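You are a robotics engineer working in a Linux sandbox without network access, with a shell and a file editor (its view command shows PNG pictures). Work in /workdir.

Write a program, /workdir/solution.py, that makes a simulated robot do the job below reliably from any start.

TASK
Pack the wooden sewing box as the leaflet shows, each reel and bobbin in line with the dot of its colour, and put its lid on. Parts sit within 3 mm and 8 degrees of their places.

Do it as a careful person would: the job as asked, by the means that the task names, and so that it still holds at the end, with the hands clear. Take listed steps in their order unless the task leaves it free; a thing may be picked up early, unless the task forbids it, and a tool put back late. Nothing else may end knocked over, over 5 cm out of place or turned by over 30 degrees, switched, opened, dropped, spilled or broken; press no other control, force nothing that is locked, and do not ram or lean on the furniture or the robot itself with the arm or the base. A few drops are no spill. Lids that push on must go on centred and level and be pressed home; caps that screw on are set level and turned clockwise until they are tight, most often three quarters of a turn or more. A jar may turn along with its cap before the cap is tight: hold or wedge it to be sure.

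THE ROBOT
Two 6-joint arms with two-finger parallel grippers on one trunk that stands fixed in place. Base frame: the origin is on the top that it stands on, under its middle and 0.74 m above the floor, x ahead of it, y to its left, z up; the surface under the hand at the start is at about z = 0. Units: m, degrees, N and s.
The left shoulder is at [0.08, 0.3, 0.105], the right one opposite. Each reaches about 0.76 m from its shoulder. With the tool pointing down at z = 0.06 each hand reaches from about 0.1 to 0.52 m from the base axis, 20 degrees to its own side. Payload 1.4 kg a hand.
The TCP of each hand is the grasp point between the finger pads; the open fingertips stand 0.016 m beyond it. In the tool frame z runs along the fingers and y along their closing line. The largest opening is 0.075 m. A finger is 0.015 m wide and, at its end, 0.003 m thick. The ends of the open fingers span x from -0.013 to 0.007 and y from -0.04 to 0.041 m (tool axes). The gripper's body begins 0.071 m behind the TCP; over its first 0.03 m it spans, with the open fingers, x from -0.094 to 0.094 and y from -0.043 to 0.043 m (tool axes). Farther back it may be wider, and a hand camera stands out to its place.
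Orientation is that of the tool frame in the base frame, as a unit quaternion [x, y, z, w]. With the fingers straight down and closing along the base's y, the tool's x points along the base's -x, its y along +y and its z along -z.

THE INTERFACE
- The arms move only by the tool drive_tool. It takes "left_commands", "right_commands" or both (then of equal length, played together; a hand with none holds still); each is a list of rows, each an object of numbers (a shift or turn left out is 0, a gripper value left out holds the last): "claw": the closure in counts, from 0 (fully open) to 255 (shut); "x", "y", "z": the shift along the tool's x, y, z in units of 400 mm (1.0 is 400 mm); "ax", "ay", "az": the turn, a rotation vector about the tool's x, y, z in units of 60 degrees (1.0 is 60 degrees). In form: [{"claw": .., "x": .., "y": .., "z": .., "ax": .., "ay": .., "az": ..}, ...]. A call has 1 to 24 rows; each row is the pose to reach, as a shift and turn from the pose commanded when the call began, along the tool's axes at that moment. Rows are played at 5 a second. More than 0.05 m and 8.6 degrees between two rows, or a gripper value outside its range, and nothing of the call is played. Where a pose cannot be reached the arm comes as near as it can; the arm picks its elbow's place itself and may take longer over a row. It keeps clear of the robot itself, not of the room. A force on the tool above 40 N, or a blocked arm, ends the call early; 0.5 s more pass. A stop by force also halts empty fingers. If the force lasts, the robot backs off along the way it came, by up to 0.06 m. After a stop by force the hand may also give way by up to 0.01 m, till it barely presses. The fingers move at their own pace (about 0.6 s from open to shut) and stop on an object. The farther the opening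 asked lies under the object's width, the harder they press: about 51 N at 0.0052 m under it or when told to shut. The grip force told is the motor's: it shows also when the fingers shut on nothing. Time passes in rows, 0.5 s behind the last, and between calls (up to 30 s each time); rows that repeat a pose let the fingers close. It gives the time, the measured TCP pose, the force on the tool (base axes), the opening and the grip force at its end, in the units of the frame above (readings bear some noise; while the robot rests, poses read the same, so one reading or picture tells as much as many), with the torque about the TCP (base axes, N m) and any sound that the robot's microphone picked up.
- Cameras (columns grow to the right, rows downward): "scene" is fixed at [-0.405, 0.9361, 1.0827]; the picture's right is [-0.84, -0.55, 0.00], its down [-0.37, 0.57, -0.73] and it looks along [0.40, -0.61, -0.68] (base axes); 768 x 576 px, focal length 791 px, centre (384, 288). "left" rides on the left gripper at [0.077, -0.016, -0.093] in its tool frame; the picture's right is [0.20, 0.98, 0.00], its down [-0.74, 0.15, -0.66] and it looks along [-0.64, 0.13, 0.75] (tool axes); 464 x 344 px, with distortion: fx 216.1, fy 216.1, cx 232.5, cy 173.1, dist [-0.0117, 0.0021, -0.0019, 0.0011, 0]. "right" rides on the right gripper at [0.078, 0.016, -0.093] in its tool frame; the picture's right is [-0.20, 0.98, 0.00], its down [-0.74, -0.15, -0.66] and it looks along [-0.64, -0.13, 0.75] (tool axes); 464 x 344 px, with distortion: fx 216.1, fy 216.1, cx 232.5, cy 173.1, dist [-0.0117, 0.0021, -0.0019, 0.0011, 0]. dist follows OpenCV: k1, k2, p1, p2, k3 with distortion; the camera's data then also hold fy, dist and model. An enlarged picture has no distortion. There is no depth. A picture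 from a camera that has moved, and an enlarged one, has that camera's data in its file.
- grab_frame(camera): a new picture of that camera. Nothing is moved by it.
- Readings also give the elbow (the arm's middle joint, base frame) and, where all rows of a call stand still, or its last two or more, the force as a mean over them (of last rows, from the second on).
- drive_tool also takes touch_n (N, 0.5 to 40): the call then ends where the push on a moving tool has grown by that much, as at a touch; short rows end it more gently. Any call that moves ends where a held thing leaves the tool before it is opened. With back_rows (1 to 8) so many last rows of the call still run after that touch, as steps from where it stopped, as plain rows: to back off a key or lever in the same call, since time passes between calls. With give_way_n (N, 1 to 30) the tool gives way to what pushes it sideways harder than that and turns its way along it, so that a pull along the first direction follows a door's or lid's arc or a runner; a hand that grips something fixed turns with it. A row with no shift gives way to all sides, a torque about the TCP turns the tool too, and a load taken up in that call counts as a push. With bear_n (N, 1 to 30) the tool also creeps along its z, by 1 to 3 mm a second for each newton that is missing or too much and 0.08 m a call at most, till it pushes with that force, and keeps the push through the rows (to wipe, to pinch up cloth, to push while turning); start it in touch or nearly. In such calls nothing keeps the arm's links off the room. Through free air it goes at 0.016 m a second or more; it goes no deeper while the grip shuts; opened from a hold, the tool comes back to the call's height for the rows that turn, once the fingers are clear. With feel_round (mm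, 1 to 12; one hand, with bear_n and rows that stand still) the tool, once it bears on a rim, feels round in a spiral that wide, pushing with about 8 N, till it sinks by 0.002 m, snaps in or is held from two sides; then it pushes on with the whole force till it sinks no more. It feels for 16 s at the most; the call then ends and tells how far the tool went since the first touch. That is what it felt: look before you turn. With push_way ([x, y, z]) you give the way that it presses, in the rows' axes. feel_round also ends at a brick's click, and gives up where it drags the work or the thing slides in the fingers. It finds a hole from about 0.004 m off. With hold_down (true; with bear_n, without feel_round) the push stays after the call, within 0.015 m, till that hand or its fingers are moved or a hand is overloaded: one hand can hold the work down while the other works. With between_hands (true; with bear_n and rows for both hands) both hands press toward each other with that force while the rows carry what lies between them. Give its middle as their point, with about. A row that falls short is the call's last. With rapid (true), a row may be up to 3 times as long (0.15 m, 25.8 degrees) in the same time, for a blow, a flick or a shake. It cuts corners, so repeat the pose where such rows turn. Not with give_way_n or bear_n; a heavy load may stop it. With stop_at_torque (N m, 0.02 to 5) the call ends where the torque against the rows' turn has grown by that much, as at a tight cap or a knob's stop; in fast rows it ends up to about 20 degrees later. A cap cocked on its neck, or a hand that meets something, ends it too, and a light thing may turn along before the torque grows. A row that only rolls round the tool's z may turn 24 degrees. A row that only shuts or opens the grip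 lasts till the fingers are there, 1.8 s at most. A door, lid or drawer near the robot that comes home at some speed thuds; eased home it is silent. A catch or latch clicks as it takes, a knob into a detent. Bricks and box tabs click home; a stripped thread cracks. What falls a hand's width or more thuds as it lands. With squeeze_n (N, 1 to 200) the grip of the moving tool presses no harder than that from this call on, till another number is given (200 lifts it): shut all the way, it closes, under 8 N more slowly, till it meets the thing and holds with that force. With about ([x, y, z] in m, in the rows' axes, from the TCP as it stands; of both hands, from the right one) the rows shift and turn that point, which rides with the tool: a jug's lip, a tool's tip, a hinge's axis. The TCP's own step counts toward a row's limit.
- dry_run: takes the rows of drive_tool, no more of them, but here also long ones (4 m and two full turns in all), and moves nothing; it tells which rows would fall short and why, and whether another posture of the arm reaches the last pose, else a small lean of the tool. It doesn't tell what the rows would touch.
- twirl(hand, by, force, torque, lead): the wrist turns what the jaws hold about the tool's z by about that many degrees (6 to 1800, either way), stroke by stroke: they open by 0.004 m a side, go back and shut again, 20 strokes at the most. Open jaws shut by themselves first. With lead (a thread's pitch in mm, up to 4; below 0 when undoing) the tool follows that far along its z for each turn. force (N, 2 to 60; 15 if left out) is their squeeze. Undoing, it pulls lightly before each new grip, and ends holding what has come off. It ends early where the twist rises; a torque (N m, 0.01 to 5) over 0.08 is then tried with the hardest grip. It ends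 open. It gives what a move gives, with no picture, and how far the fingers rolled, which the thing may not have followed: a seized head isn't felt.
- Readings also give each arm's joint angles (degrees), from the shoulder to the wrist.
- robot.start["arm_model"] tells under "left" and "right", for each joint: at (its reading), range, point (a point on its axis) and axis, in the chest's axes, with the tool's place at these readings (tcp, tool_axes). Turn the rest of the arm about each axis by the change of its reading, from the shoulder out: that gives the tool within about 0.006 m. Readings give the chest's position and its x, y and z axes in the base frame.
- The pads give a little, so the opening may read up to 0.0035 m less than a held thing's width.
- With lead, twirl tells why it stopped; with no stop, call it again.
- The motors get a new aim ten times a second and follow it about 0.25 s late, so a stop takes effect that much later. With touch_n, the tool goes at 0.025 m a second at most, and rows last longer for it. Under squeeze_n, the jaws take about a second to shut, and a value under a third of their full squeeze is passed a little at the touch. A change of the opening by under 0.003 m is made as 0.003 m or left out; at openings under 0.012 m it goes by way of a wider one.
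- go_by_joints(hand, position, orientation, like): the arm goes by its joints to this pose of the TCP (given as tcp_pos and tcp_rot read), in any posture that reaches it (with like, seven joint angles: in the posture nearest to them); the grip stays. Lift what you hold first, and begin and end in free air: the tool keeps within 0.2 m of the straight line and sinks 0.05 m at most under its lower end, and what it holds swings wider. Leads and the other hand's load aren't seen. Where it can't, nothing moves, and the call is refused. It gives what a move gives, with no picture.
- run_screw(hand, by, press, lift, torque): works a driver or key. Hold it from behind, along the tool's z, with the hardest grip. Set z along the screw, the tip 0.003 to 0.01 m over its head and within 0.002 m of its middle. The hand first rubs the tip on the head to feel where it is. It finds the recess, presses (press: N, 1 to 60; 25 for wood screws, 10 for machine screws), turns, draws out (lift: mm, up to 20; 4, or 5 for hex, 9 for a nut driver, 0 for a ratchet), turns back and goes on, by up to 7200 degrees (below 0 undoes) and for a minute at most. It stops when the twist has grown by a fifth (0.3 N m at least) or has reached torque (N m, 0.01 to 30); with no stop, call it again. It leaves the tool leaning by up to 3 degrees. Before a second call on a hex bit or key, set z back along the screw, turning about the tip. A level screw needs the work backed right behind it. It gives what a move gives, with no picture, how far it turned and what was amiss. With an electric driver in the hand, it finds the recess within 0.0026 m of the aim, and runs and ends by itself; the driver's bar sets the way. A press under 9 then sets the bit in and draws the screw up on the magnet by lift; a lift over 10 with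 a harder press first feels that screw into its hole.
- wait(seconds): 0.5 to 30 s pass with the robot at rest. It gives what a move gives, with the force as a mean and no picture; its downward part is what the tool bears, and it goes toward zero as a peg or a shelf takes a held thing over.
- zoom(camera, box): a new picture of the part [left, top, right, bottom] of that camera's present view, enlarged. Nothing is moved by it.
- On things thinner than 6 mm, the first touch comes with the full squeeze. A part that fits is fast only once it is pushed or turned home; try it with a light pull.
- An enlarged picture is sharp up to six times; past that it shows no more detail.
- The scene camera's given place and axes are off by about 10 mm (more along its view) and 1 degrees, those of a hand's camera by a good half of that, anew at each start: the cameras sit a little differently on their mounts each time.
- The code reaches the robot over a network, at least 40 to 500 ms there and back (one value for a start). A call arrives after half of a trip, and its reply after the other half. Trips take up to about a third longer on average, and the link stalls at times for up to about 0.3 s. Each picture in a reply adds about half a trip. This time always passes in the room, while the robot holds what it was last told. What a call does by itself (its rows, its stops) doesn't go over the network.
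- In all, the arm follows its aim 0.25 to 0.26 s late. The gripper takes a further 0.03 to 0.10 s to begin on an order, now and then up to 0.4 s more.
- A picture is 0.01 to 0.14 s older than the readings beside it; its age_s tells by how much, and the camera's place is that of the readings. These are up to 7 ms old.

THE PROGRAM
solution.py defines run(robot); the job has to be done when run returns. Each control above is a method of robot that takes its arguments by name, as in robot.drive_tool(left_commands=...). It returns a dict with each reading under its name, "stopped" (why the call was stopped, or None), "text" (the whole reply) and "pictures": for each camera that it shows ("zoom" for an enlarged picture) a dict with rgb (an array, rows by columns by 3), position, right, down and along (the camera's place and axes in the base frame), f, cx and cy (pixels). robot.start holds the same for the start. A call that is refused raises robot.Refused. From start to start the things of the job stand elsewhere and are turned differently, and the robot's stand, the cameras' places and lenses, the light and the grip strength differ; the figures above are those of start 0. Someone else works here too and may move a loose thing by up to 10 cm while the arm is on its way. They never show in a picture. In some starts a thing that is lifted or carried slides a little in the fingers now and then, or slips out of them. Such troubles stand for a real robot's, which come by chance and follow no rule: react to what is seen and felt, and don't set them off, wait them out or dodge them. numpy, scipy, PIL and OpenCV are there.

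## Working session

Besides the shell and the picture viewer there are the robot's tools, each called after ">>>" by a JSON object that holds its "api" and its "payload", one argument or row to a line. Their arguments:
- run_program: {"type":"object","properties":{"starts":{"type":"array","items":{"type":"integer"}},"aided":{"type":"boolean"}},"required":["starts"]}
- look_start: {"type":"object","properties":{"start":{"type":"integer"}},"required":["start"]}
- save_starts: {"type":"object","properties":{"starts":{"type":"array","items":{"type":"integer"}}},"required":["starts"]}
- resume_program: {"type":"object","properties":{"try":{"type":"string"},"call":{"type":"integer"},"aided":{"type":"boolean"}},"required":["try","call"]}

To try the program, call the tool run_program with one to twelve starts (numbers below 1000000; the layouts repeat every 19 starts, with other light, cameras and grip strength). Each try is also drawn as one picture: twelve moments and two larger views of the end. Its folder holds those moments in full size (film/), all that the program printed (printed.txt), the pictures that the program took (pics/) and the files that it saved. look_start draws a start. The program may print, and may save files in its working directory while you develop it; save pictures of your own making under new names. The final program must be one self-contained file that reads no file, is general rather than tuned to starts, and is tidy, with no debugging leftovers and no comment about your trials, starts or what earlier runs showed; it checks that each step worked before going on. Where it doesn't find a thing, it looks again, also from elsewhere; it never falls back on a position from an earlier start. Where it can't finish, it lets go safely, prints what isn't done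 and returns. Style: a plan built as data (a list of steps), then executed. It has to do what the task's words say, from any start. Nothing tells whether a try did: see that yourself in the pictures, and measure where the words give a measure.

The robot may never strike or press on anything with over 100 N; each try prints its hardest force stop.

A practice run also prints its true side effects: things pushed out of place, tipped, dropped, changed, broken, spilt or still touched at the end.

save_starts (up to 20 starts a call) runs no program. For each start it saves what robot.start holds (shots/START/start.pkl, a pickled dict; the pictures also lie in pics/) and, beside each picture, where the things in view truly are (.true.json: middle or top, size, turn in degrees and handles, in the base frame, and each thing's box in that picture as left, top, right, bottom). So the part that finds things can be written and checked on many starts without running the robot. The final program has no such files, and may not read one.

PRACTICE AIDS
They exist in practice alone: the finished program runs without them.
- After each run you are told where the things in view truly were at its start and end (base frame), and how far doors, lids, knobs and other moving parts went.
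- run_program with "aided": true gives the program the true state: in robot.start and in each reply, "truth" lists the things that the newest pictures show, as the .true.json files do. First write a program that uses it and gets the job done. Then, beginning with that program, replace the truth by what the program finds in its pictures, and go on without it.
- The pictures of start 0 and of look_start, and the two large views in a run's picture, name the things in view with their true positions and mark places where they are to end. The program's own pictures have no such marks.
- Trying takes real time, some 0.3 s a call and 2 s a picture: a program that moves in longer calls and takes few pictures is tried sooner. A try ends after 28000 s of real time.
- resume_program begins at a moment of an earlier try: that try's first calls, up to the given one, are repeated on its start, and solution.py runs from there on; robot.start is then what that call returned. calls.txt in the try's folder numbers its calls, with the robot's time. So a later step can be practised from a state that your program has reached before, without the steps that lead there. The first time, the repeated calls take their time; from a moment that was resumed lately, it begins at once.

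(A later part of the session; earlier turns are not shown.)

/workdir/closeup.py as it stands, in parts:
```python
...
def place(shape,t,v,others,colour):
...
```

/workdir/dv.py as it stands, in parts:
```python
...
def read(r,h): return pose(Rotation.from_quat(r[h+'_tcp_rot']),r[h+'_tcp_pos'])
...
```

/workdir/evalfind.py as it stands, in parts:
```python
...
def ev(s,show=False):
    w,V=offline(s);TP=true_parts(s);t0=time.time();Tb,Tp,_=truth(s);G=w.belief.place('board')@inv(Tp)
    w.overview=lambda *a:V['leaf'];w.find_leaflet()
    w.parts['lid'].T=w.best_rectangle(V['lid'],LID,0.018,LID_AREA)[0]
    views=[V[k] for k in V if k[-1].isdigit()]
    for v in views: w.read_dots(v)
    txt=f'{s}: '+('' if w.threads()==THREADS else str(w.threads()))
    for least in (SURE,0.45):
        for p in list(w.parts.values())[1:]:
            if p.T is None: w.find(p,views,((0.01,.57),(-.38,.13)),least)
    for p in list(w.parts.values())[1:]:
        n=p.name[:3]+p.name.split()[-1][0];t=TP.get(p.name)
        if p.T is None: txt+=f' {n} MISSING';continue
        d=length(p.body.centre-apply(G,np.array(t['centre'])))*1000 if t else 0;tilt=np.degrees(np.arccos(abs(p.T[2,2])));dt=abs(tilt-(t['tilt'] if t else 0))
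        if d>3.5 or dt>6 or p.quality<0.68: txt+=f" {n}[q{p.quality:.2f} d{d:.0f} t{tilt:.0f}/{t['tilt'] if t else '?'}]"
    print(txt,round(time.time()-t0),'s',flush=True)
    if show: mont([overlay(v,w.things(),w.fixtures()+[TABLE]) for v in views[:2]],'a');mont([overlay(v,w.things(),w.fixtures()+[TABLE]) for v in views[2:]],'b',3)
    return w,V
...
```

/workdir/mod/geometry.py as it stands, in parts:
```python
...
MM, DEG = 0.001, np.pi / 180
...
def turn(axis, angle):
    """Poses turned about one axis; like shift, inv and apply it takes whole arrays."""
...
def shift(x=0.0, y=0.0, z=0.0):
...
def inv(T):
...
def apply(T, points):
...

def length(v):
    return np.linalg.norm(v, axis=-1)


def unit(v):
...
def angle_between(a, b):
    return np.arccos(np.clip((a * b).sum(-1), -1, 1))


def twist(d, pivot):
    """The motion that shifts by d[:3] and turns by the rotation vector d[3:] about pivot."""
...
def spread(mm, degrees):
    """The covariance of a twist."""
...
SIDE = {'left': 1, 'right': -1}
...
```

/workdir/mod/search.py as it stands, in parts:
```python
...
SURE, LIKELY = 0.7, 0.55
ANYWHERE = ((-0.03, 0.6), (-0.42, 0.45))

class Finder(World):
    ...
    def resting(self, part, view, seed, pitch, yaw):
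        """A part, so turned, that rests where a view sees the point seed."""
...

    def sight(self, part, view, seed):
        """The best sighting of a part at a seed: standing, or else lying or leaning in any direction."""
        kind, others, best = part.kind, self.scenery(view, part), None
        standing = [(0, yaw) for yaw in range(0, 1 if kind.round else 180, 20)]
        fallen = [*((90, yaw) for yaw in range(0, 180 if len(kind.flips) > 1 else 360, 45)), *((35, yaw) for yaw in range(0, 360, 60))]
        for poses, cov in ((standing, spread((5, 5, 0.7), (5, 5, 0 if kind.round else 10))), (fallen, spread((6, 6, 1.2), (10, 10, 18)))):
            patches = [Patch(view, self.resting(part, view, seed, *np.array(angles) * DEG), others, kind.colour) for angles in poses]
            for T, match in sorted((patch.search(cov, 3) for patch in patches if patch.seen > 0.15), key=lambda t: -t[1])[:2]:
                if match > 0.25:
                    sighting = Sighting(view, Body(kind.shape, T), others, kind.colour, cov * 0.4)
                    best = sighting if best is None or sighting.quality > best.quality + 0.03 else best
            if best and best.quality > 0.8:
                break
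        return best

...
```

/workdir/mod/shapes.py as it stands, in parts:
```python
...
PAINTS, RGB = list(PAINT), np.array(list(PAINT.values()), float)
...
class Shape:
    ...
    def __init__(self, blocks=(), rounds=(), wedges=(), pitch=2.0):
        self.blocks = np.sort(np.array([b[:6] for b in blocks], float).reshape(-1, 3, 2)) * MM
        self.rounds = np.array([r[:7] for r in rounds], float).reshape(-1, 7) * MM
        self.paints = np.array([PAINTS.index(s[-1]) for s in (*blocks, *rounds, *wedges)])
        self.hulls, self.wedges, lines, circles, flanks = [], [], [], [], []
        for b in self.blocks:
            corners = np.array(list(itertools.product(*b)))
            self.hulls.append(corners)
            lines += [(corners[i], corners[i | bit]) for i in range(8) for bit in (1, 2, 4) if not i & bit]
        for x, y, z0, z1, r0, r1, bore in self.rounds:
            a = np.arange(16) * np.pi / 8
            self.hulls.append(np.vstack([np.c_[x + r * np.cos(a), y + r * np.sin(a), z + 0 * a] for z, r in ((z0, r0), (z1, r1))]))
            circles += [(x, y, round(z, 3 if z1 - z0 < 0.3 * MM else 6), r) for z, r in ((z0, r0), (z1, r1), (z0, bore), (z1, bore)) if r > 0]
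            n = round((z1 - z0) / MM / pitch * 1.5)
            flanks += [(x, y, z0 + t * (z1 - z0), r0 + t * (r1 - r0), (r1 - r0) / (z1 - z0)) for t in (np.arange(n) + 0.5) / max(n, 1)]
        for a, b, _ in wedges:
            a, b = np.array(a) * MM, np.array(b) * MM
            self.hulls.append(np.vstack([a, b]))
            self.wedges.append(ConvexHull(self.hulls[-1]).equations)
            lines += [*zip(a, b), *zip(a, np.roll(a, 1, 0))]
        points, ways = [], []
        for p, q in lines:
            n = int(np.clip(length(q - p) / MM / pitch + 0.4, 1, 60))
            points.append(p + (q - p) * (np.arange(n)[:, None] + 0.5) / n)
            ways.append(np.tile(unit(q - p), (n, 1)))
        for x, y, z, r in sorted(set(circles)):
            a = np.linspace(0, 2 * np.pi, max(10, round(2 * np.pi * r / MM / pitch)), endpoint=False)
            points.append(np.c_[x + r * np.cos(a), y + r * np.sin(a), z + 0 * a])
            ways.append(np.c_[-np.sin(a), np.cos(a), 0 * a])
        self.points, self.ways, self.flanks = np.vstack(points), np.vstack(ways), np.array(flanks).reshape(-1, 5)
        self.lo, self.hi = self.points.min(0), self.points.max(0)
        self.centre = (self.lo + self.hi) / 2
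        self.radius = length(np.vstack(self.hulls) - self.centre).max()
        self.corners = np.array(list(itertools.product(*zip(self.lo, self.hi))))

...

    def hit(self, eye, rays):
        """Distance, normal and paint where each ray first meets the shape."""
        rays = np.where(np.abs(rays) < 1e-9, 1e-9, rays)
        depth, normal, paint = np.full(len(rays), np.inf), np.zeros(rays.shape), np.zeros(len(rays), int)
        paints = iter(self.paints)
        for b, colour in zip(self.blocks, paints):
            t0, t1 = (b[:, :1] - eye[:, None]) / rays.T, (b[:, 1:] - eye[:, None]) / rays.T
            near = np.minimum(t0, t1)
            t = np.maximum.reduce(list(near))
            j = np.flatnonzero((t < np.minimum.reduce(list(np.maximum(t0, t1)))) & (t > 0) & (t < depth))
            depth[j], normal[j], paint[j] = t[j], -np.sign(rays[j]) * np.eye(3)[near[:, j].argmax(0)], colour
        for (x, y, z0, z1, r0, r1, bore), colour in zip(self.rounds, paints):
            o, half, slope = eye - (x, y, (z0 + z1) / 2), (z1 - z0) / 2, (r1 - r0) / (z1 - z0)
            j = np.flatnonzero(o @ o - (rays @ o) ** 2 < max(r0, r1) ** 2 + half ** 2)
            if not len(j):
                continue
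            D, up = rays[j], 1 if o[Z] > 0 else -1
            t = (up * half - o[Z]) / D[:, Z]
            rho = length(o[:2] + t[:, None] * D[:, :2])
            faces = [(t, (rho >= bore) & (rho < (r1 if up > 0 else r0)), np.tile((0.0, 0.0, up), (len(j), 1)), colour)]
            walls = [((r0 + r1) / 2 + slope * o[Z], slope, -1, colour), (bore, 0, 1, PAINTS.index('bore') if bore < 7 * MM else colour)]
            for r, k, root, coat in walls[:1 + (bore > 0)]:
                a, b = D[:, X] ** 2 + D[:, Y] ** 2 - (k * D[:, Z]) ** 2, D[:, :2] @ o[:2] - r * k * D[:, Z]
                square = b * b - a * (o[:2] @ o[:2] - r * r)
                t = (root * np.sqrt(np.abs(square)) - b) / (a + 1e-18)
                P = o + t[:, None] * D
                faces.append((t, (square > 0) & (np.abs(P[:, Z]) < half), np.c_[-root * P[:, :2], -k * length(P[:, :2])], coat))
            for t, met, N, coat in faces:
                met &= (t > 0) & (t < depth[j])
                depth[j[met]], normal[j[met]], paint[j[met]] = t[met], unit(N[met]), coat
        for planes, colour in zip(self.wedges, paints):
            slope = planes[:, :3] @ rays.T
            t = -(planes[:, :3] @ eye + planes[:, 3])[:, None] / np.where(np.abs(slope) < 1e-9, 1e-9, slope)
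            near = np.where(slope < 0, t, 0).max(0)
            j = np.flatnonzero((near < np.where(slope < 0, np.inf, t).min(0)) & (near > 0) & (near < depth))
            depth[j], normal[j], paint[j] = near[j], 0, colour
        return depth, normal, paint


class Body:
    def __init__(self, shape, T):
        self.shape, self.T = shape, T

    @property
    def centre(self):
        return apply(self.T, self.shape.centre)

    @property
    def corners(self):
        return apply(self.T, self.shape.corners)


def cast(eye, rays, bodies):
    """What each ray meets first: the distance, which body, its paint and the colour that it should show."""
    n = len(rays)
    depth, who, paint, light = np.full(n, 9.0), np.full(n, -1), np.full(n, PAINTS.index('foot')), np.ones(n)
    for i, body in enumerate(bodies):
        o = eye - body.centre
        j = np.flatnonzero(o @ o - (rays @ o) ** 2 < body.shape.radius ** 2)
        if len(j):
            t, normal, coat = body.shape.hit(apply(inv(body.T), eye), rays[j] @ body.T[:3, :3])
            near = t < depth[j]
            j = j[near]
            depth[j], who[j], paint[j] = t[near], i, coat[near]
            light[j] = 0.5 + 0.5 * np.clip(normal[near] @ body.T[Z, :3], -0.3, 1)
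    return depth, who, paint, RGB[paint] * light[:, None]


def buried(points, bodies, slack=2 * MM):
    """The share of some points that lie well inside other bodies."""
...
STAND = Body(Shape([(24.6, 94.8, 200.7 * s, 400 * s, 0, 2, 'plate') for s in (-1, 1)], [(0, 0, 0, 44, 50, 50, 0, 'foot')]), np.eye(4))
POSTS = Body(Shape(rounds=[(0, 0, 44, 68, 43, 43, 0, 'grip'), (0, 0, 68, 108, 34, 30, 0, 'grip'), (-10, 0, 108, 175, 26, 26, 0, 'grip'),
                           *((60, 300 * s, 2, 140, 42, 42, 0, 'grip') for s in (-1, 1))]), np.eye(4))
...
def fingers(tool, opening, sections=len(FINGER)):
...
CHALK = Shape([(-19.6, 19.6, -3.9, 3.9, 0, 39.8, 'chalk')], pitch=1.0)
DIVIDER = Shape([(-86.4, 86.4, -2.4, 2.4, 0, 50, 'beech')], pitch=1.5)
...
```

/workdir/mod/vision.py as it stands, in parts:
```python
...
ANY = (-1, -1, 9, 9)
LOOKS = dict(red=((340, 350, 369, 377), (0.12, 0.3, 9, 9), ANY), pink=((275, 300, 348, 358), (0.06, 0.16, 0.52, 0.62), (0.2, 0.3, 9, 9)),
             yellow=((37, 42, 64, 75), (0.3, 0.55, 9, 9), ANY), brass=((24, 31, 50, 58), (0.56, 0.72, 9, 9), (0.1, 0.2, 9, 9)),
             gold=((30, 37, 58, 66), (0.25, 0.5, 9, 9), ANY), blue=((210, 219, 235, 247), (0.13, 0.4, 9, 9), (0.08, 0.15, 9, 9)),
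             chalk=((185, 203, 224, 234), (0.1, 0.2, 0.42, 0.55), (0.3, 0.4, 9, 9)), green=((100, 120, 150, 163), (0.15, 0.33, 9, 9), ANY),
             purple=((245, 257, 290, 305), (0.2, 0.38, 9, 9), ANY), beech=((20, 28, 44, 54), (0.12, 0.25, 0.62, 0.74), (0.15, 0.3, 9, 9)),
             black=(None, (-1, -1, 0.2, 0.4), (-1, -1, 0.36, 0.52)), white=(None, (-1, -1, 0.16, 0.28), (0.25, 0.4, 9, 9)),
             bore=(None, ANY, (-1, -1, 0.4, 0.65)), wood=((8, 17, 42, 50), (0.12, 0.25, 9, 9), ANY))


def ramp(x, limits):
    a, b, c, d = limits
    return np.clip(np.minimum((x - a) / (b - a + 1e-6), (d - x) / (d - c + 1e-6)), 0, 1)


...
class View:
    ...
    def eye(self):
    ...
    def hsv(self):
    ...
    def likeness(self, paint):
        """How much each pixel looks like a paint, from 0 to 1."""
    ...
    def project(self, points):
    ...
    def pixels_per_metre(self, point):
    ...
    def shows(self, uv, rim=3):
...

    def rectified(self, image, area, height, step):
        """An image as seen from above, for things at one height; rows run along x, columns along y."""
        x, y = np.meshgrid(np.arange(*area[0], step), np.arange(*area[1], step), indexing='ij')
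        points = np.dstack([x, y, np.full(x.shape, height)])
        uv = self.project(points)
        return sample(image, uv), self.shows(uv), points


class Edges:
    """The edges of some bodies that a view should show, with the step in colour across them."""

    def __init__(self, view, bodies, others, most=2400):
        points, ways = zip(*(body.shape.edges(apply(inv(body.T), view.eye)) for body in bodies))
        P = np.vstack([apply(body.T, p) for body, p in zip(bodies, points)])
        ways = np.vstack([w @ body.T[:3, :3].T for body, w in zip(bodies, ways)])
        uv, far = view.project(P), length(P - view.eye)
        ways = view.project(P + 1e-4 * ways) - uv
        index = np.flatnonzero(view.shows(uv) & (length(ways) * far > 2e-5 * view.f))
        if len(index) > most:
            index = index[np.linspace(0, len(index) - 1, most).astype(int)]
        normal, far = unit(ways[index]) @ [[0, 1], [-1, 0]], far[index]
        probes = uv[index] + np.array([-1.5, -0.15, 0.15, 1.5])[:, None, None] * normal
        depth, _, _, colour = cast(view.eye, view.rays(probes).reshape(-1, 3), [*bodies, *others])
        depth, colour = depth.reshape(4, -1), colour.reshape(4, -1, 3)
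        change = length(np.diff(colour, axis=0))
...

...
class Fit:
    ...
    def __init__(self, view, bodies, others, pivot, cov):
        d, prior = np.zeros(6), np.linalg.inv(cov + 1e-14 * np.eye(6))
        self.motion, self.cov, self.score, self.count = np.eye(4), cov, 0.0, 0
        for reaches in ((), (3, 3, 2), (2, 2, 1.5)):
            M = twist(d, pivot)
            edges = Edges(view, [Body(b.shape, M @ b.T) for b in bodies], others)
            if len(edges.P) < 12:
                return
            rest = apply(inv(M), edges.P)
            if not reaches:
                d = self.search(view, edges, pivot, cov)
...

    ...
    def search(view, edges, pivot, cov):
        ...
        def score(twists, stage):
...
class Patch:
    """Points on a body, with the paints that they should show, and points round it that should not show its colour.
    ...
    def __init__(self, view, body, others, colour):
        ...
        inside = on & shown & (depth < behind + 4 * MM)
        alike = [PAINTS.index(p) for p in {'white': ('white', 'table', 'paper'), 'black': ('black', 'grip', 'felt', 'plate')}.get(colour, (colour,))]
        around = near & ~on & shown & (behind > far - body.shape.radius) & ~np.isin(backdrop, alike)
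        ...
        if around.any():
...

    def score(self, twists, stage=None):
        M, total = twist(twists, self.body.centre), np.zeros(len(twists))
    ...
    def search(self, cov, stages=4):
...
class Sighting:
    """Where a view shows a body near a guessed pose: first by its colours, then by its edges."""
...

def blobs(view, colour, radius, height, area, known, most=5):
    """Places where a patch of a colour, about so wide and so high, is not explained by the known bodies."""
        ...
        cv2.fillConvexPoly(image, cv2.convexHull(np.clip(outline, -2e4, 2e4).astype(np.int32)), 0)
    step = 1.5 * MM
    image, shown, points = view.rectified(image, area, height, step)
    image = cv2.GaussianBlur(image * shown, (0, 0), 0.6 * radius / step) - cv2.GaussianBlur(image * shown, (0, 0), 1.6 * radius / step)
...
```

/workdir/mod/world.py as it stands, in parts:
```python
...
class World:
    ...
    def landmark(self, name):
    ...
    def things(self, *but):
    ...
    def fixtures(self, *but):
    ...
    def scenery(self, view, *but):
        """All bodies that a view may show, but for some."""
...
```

View /workdir/v/a.png

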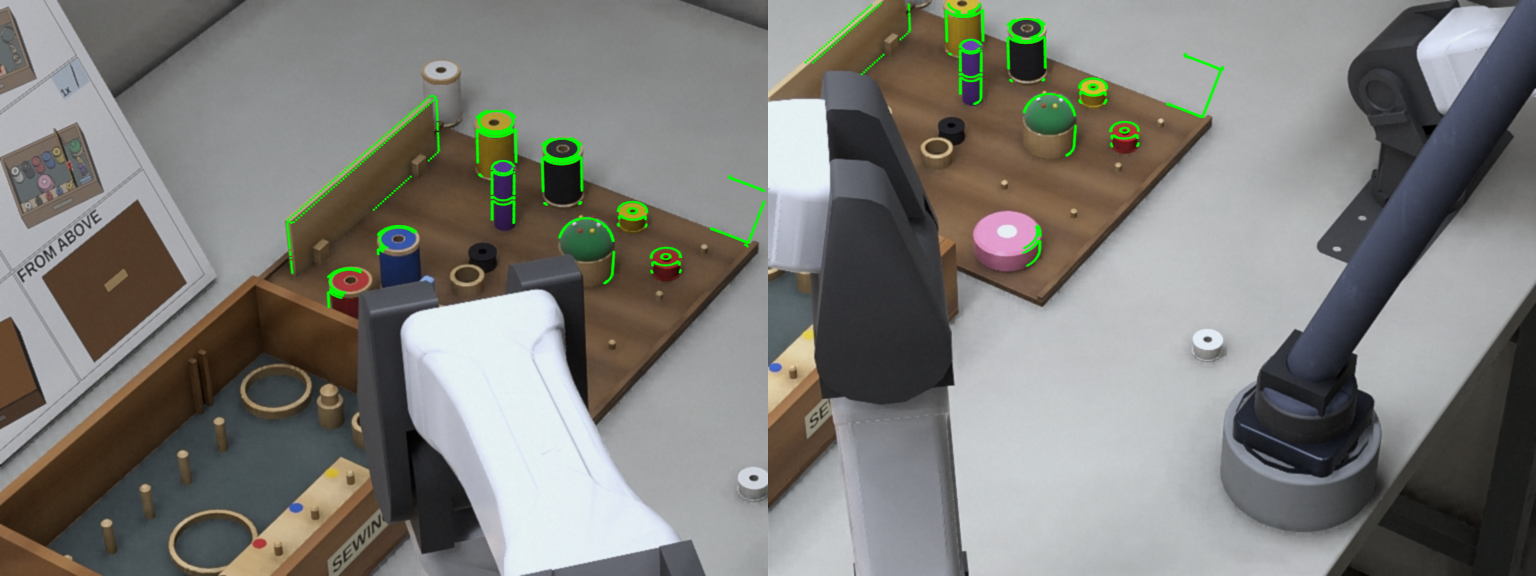

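```bash
cd /workdir && python - <<'E'
p='mod/geometry.py';s=open(p).read()
s=s.replace('''def length(v):
    return np.linalg.norm(v, axis=-1)
''','''def dot(a, b):
    return np.einsum('...i,...i', a, b)


def length(v):
    return np.sqrt(dot(v, v))
''').replace("np.clip((a * b).sum(-1), -1, 1)","np.clip(dot(a, b), -1, 1)")
open(p,'w').write(s)
p='mod/shapes.py';s=open(p).read()
a=s.index('    def hit(self, eye, rays):');b=s.index('class Body:')
s=s[:a]+'''    def hit(self, eye, rays):
        """Wherever rays meet the shape, the farthest first: which ray, how far, the normal and the paint."""
        o = eye - self.middles
        piece, ray = np.nonzero((o @ rays.T) ** 2 > (dot(o, o) - self.reaches ** 2)[:, None])
        rays, first, found = np.where(np.abs(rays) < 1e-9, 1e-9, rays), 0, [(ray[:0], np.zeros(0), np.zeros((0, 3)), ray[:0])]
        for pieces, faces in ((self.blocks, block_faces), (self.rounds, round_faces), (self.wedges, wedge_faces)):
            some = slice(*np.searchsorted(piece, (first, first + len(pieces))))
            if some.stop > some.start:
                for t, met, normal, inner in faces(pieces[piece[some] - first], eye, rays[ray[some]]):
                    k = np.flatnonzero(met & (t > 0))
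                    found.append((ray[some][k], t[k], normal(k), np.where(inner, PAINTS.index('bore'), self.paints[piece[some][k]])))
            first += len(pieces)
        ray, t, normal, paint = map(np.concatenate, zip(*found))
        order = np.argsort(-t)
        return ray[order], t[order], normal[order], paint[order]


def block_faces(blocks, eye, rays):
    t0, t1 = ((blocks[..., k] - eye).T / rays.T for k in (0, 1))
    near, far = np.minimum(t0, t1), np.maximum(t0, t1)
    t = np.maximum(np.maximum(near[X], near[Y]), near[Z])
    yield t, (t < far[X]) & (t < far[Y]) & (t < far[Z]), lambda k: -np.sign(rays[k]) * (near[:, k] == t[k]).T, False


def round_faces(rounds, eye, rays):
    x, y, z0, z1, r0, r1, bore = rounds.T
    (u, v, w), x, y, z, half = rays.T, eye[X] - x, eye[Y] - y, eye[Z] - (z0 + z1) / 2, (z1 - z0) / 2
    t = (np.copysign(half, z) - z) / w
    rho = np.hypot(x + t * u, y + t * v)
    yield t, (rho >= bore) & (rho < np.where(z > 0, r1, r0)), lambda k: np.sign(z[k, None]) * (0, 0, 1), False
    cone = (r1 - r0) / (z1 - z0)
    for r, slope, root in (((r0 + r1) / 2 + cone * z, cone, -1), (bore, 0 * cone, 1)):
        a, b = u * u + v * v - (slope * w) ** 2, u * x + v * y - r * slope * w
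        square = b * b - a * (x * x + y * y - r * r)
        t = (root * np.sqrt(np.abs(square)) - b) / (a + 1e-18)
        px, py = x + t * u, y + t * v
        yield (t, (square > 0) & (np.abs(z + t * w) < half),
               lambda k: unit(np.stack([-root * px[k], -root * py[k], -slope[k] * np.hypot(px[k], py[k])], 1)), root > 0 and bore.max() < 7.6 * MM)


def wedge_faces(planes, eye, rays):
    slope = dot(planes[..., :3], rays[:, None]) + 1e-12
    t = -(planes[..., :3] @ eye + planes[..., 3]) / slope
    near = np.where(slope < 0, t, 0).max(1)
    yield near, near < np.where(slope < 0, np.inf, t).min(1), lambda k: np.zeros((len(k), 3)), False


'''+s[b:]
s=s.replace("self.wedges.append(ConvexHull(self.hulls[-1]).equations)","planes.append(np.resize(ConvexHull(self.hulls[-1]).equations, (12, 4)))")
s=s.replace("self.hulls, self.wedges, lines, circles, flanks = [], [], [], [], []","self.hulls, planes, lines, circles, flanks = [], [], [], [], []")
s=s.replace('''        self.lo, self.hi = self.points.min(0)''','''        self.wedges, self.middles = np.array(planes), np.array([hull.mean(0) for hull in self.hulls])
        self.reaches = np.array([length(hull - hull.mean(0)).max() for hull in self.hulls])
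        self.lo, self.hi = self.points.min(0)''')
a=s.index('    for i, body in enumerate(bodies):\n        o = eye - body.centre');b=s.index('    return depth, who, paint, RGB')
s=s[:a]+'''    o, radii = eye - np.array([body.centre for body in bodies]), np.array([body.shape.radius for body in bodies])
    within = (o @ rays.T) ** 2 > (dot(o, o) - radii ** 2)[:, None]
    for i in np.flatnonzero(within.any(1)):
        j, T = np.flatnonzero(within[i]), bodies[i].T
        ray, t, normal, coat = bodies[i].shape.hit((eye - T[:3, 3]) @ T[:3, :3], rays[j] @ T[:3, :3])
        near = t < depth[j[ray]]
        j = j[ray[near]]
        depth[j], who[j], paint[j], light[j] = t[near], i, coat[near], 0.5 + 0.5 * np.maximum(normal[near] @ T[Z, :3], -0.3)
'''+s[b:]
s=s.replace('''        return apply(self.T, self.shape.centre)''','''        return self.T[:3, :3] @ self.shape.centre + self.T[:3, 3]''')
open(p,'w').write(s)

p='mod/vision.py';s=open(p).read()
s=s.replace("most=2400","most=1400")
s=s.replace('''        for reaches in ((), (3, 3, 2), (2, 2, 1.5)):
            M = twist(d, pivot)
            edges = Edges(view, [Body(b.shape, M @ b.T) for b in bodies], others)
            if len(edges.P) < 12:
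                return
            rest = apply(inv(M), edges.P)
''','''        for reaches in ((), (3, 2), (2, 1.5)):
            M = twist(d, pivot)
            if not reaches or length(view.project(apply(M, rest)) - view.project(edges.P)).max() > 2.5:
                edges = Edges(view, [Body(b.shape, M @ b.T) for b in bodies], others)
                rest = apply(inv(M), edges.P)
            if len(rest) < 12:
                return
''').replace("self.motion, self.cov, self.score, self.count = np.eye(4), cov, 0.0, 0\n","self.motion, self.cov, self.score, self.count, edges, rest = np.eye(4), cov, 0.0, 0, None, None\n")
a=s.index('        alike = [PAINTS');b=s.index('    def score(self, twists, stage=None):')
s=s[:a]+'''        alike = np.isin(backdrop, [PAINTS.index(p) for p in (colour, *ALIKE.get(colour, ()))])
        around = near & ~on & shown & (behind > far - body.shape.radius) & ~alike
        self.view, self.body, self.seen = view, body, inside.sum() / max(on.sum(), 1)
        points, telling = view.eye + rays * np.where(on, depth, far)[:, None], np.where(alike & (paint == PAINTS.index(colour)), 0.03, 1.0)
        groups = [(PAINTS[p], inside & (paint == p)) for p in np.unique(paint[inside]) if PAINTS[p] in LOOKS]
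        weights = np.array([np.sqrt(telling[group].sum()) * (1.6 if name == 'bore' else 1) for name, group in groups])
        self.groups = [(name, points[group], w / max(weights.sum(), 6)) for (name, group), w in zip(groups, weights)]
        if around.any():
            self.groups.append((colour, points[around], -0.8 * around.sum() / (near & ~on).sum()))

'''+s[b:]
s=s.replace("bore=(None, ANY, (-1, -1, 0.4, 0.65))","bore=(None, ANY, (-1, -1, 0.48, 0.72))")
s=s.replace('''

def ramp(x''','''
ALIKE = dict(white=('table', 'paper', 'foot'), black=('grip', 'felt', 'plate'))


def ramp(x''',1)
a=s.index('def blobs(');b=s.index('    step = 1.5 * MM\n    image, shown, points')
s=s[:a]+'''def blobs(view, colour, radius, height, area, known, wooden, most):
    """Places where a patch of a colour, about so wide and so high, is not explained by the known bodies.
    Off the wooden bodies, white only tells by its shadows and its bore."""
    image = view.likeness(colour).copy()
    if colour == 'white':
        fine, value = max(0.8, 0.8 * MM * view.pixels_per_metre(np.r_[np.mean(area, 1), 0])), np.log(view.hsv[2] + 0.1)
        detail = np.abs(cv2.GaussianBlur(value, (0, 0), fine) - cv2.GaussianBlur(value, (0, 0), 2.5 * fine))
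        image = np.where(view.covered(wooden, -2), image, np.clip(detail / 0.04 - 0.2, 0, 1) * ~view.covered([*wooden, *known], 3 * fine))
    image[view.covered(known, 1)] = 0
'''+s[b:]
s=s.replace('''    def rectified(self''','''    def covered(self, bodies, grow):
        """The pixels that some bodies cover, grown by so many pixels."""
        mask, k = np.zeros_like(self.hidden), np.ones((2 * int(abs(grow)) + 1,) * 2)
        for hull in (apply(body.T, hull) for body in bodies for hull in body.shape.hulls):
            cv2.fillConvexPoly(mask, cv2.convexHull(np.clip(self.project(hull), -2e4, 2e4).astype(np.int32)), 1)
        return (cv2.dilate if grow > 0 else cv2.erode)(mask, k) > 0

    def rectified(self''')
open(p,'w').write(s)

p='mod/search.py';s=open(p).read()
s=s[:s.index('    def sight(self, part, view, seed):')]+'''    def postures(self, part, view, seed):
        """Likely poses of a part at a seed, each with the freedom that goes with it: standing, lying or leaning."""
        kind, others = part.kind, self.scenery(view, part)
        for pitches, yaws, freedom in (((0,), range(0, 1 if kind.round else 180, 20), LEVEL),
                                       ((90,), range(0, 180 if len(kind.flips) > 1 else 360, 36), LEVEL), ((20, 45), range(0, 360, 72), ASKEW)):
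            cov = freedom + spread((4, 4, 0), (0, 0, 15))
            patches = [Patch(view, self.resting(part, view, seed, p * DEG, yaw * DEG), others, kind.colour) for p in pitches for yaw in yaws]
            T, match = max((patch.search(cov, 3) for patch in patches if patch.seen > 0.15), key=lambda t: t[1], default=(None, 0))
            if match > 0.25:
                sighting = Sighting(view, Body(kind.shape, T), others, kind.colour, cov * 0.5)
                if sighting.quality > 0.42:
                    yield sighting.T, freedom

    def confirm(self, part, T, freedom, views):
        """A part's pose as all views that show it there have it, and how well they agree with it."""
        shape, cov, votes = part.kind.shape, freedom + spread((3, 3, 0), (0, 0, 4)), []
        for view in views:
            body, others = Body(shape, T), self.scenery(view, part)
            if view.shows(view.project(body.corners)).any() and Patch(view, body, others, part.kind.colour).seen > 0.3:
                sighting = Sighting(view, body, others, part.kind.colour, cov)
                votes.append(((sighting.match + sighting.score) / 2, sighting.seen * min(view.pixels_per_metre(body.centre) * MM, 1.5)))
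                if votes[-1][0] > LIKELY:
                    T, cov = sighting.T, sighting.cov + spread((1.5, 1.5, 0), (0, 0, 1)) + 0.1 * freedom
                elif len(votes) > 1 and max(votes)[0] < LIKELY:
                    break
        quality, weight = np.array([(0.3, 0.2), *votes]).T
        doubt = buried(apply(T, part.kind.outline), [*self.fixtures(), *self.things(part)]) + 0.05 * (freedom is ASKEW)
        self.votes=np.round(quality[1:],2)
        return T, quality @ weight / weight.sum() - doubt

    def candidates(self, part, views, area):
        shape, wooden = part.kind.shape, [self.landmark(name) for name in self.landmarks]
        if shape in HOLDERS:
            yield self.belief.place('board') @ HOLDERS[shape], LEVEL
        for view in views:
            known = [*self.things(part), self.leaflet, STAND, POSTS, *(fingers(view.tool, view.opening) if view.name in SIDE else [])]
            for seed in blobs(view, part.kind.colour, min(shape.hi[X], 0.02), shape.centre[Z] + 5 * MM, area, known, wooden, 3):
                yield from self.postures(part, view, seed)

    def find(self, part, views, area, least):
        best = None, least
        for T, freedom in self.candidates(part, views, area):
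            old=best
            best = max(best, self.confirm(part, T, freedom, views), key=lambda b: b[1])
            if best is not old: part.votes=self.votes
            if best[1] > SURE:
                break
        part.T, part.quality = best
        return part.T is not None
'''
s=s.replace("ANYWHERE =","LEVEL, ASKEW = spread((0, 0, 0.5), (0.5, 0.5, 0)), spread((2, 2, 2), (10, 10, 10))\nHOLDERS = {DIVIDER: shift(0.122, 0, 0.006) @ turn(Z, 90 * DEG), CHALK: shift(0.01, 0.093, 0.006) @ turn(Z, 90 * DEG)}\nANYWHERE =")
open(p,'w').write(s)
E
sed -i 's/for least in (SURE,0.45)/for least in (0.55,0.45)/; s/t{tilt:.0f}\/{t\[.tilt.\] if t else .?.}\]"/t{tilt:.0f}\/{t["tilt"] if t else "?"} {p.votes}]"/; s/p.quality<0.68/p.quality<0.65/' evalfind.py
export OMP_NUM_THREADS=1; (timeout 500 python evalfind.py 0 1 3 4 7 8 & timeout 500 python evalfind.py 9 13 14 17 18; wait)
```

```text
0:  pinp[q0.65 d1 t1/0 [0.66 0.62 0.76 0.64]] whir[q0.65 d3 t1/0 [0.77 0.68 0.64 0.64 0.73 0.87 0.62]] blub MISSING 50 s
9:  whir[q0.63 d1 t1/0 [0.73 0.83 0.16 0.65 0.58 0.62 0.55]] whib[q0.61 d344 t37/0 [0.79 0.66]] 67 s
1:  40 s
3:  pinp[q0.62 d1 t1/0 [0.53 0.64 0.62 0.63 0.74 0.7 ]] 36 s
13:  pinp[q0.64 d1 t0/0 [0.63 0.62 0.67 0.68]] divd[q0.69 d6 t1/0 [0.7  0.69 0.75 0.83 0.57]] whir[q0.64 d3 t1/0 [0.42 0.66 0.56 0.55 0.84 0.65]] yelb[q0.71 d0 t33/? [0.84]] whib[q0.65 d9 t90/0 [0.7]] 74 s
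4:  pinp[q0.68 d3 t6/0 [0.64 0.75 0.71 0.83 0.82 0.76]] divd[q0.63 d0 t0/? [0.54 0.59 0.72 0.7  0.76 0.64 0.67 0.72]] whir[q0.61 d1 t2/0 [0.69 0.66 0.78 0.69 0.81 0.4  0.49 0.48]] thit[q0.63 d2 t90/90 [0.62 0.63 0.55 0.73 0.58 0.71 0.61]] 77 s
14:  neet[q0.62 d17 t29/0 [0.93 0.9  0.19 0.33 0.37 0.83 0.47]] whir[q0.61 d2 t1/0 [0.65 0.58 0.75 0.71 0.72 0.64 0.35 0.69]] 77 s
7:  pinp[q0.70 d3 t9/0 [0.74 0.83 0.87 0.79 0.67]] 42 s
17:  36 s
18:  yelr[q0.73 d4 t14/12 [0.8  0.76 0.84 0.88 0.83 0.72 0.88]] thit[q0.76 d4 t0/0 [0.83 0.62 0.72 0.7  0.76 0.82 0.76]] 32 s
8:  tapm[q0.53 d1 t0/0 [0.6  0.47]] redb[q0.63 d2 t1/0 [0.8  0.79 0.34]] 50 s
```

```bash
cd /workdir; wc -l mod/*.py; ls; ls runs
```

```text
   74 mod/arm.py
   86 mod/belief.py
  132 mod/geometry.py
  256 mod/planner.py
  125 mod/search.py
  228 mod/shapes.py
  299 mod/vision.py
  188 mod/world.py
 1388 total
__pycache__
ba.py
boardfit.pkl
boxfit.pkl
boxfit2.pkl
boxm.py
closeup.py
colstats.py
dv.py
evalfind.py
fing.pkl
fingm.py
mod
old
partdata.pkl
partm.py
pics
probe_survey.py
prof
runs
shots
solution.py
src
start0
statm.py
t.py
t2.py
truecam.pkl
v
002_start1
003_start5
004_start5
005_start5
006_start0
006_start1
006_start13
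006_start2
006_start4
006_start7
007_start1
007_start14
007_start4
008_start0
008_start1
008_start13
008_start7
009_start10
009_start14
009_start17
009_start18
009_start3
009_start4
009_start8
009_start9
```

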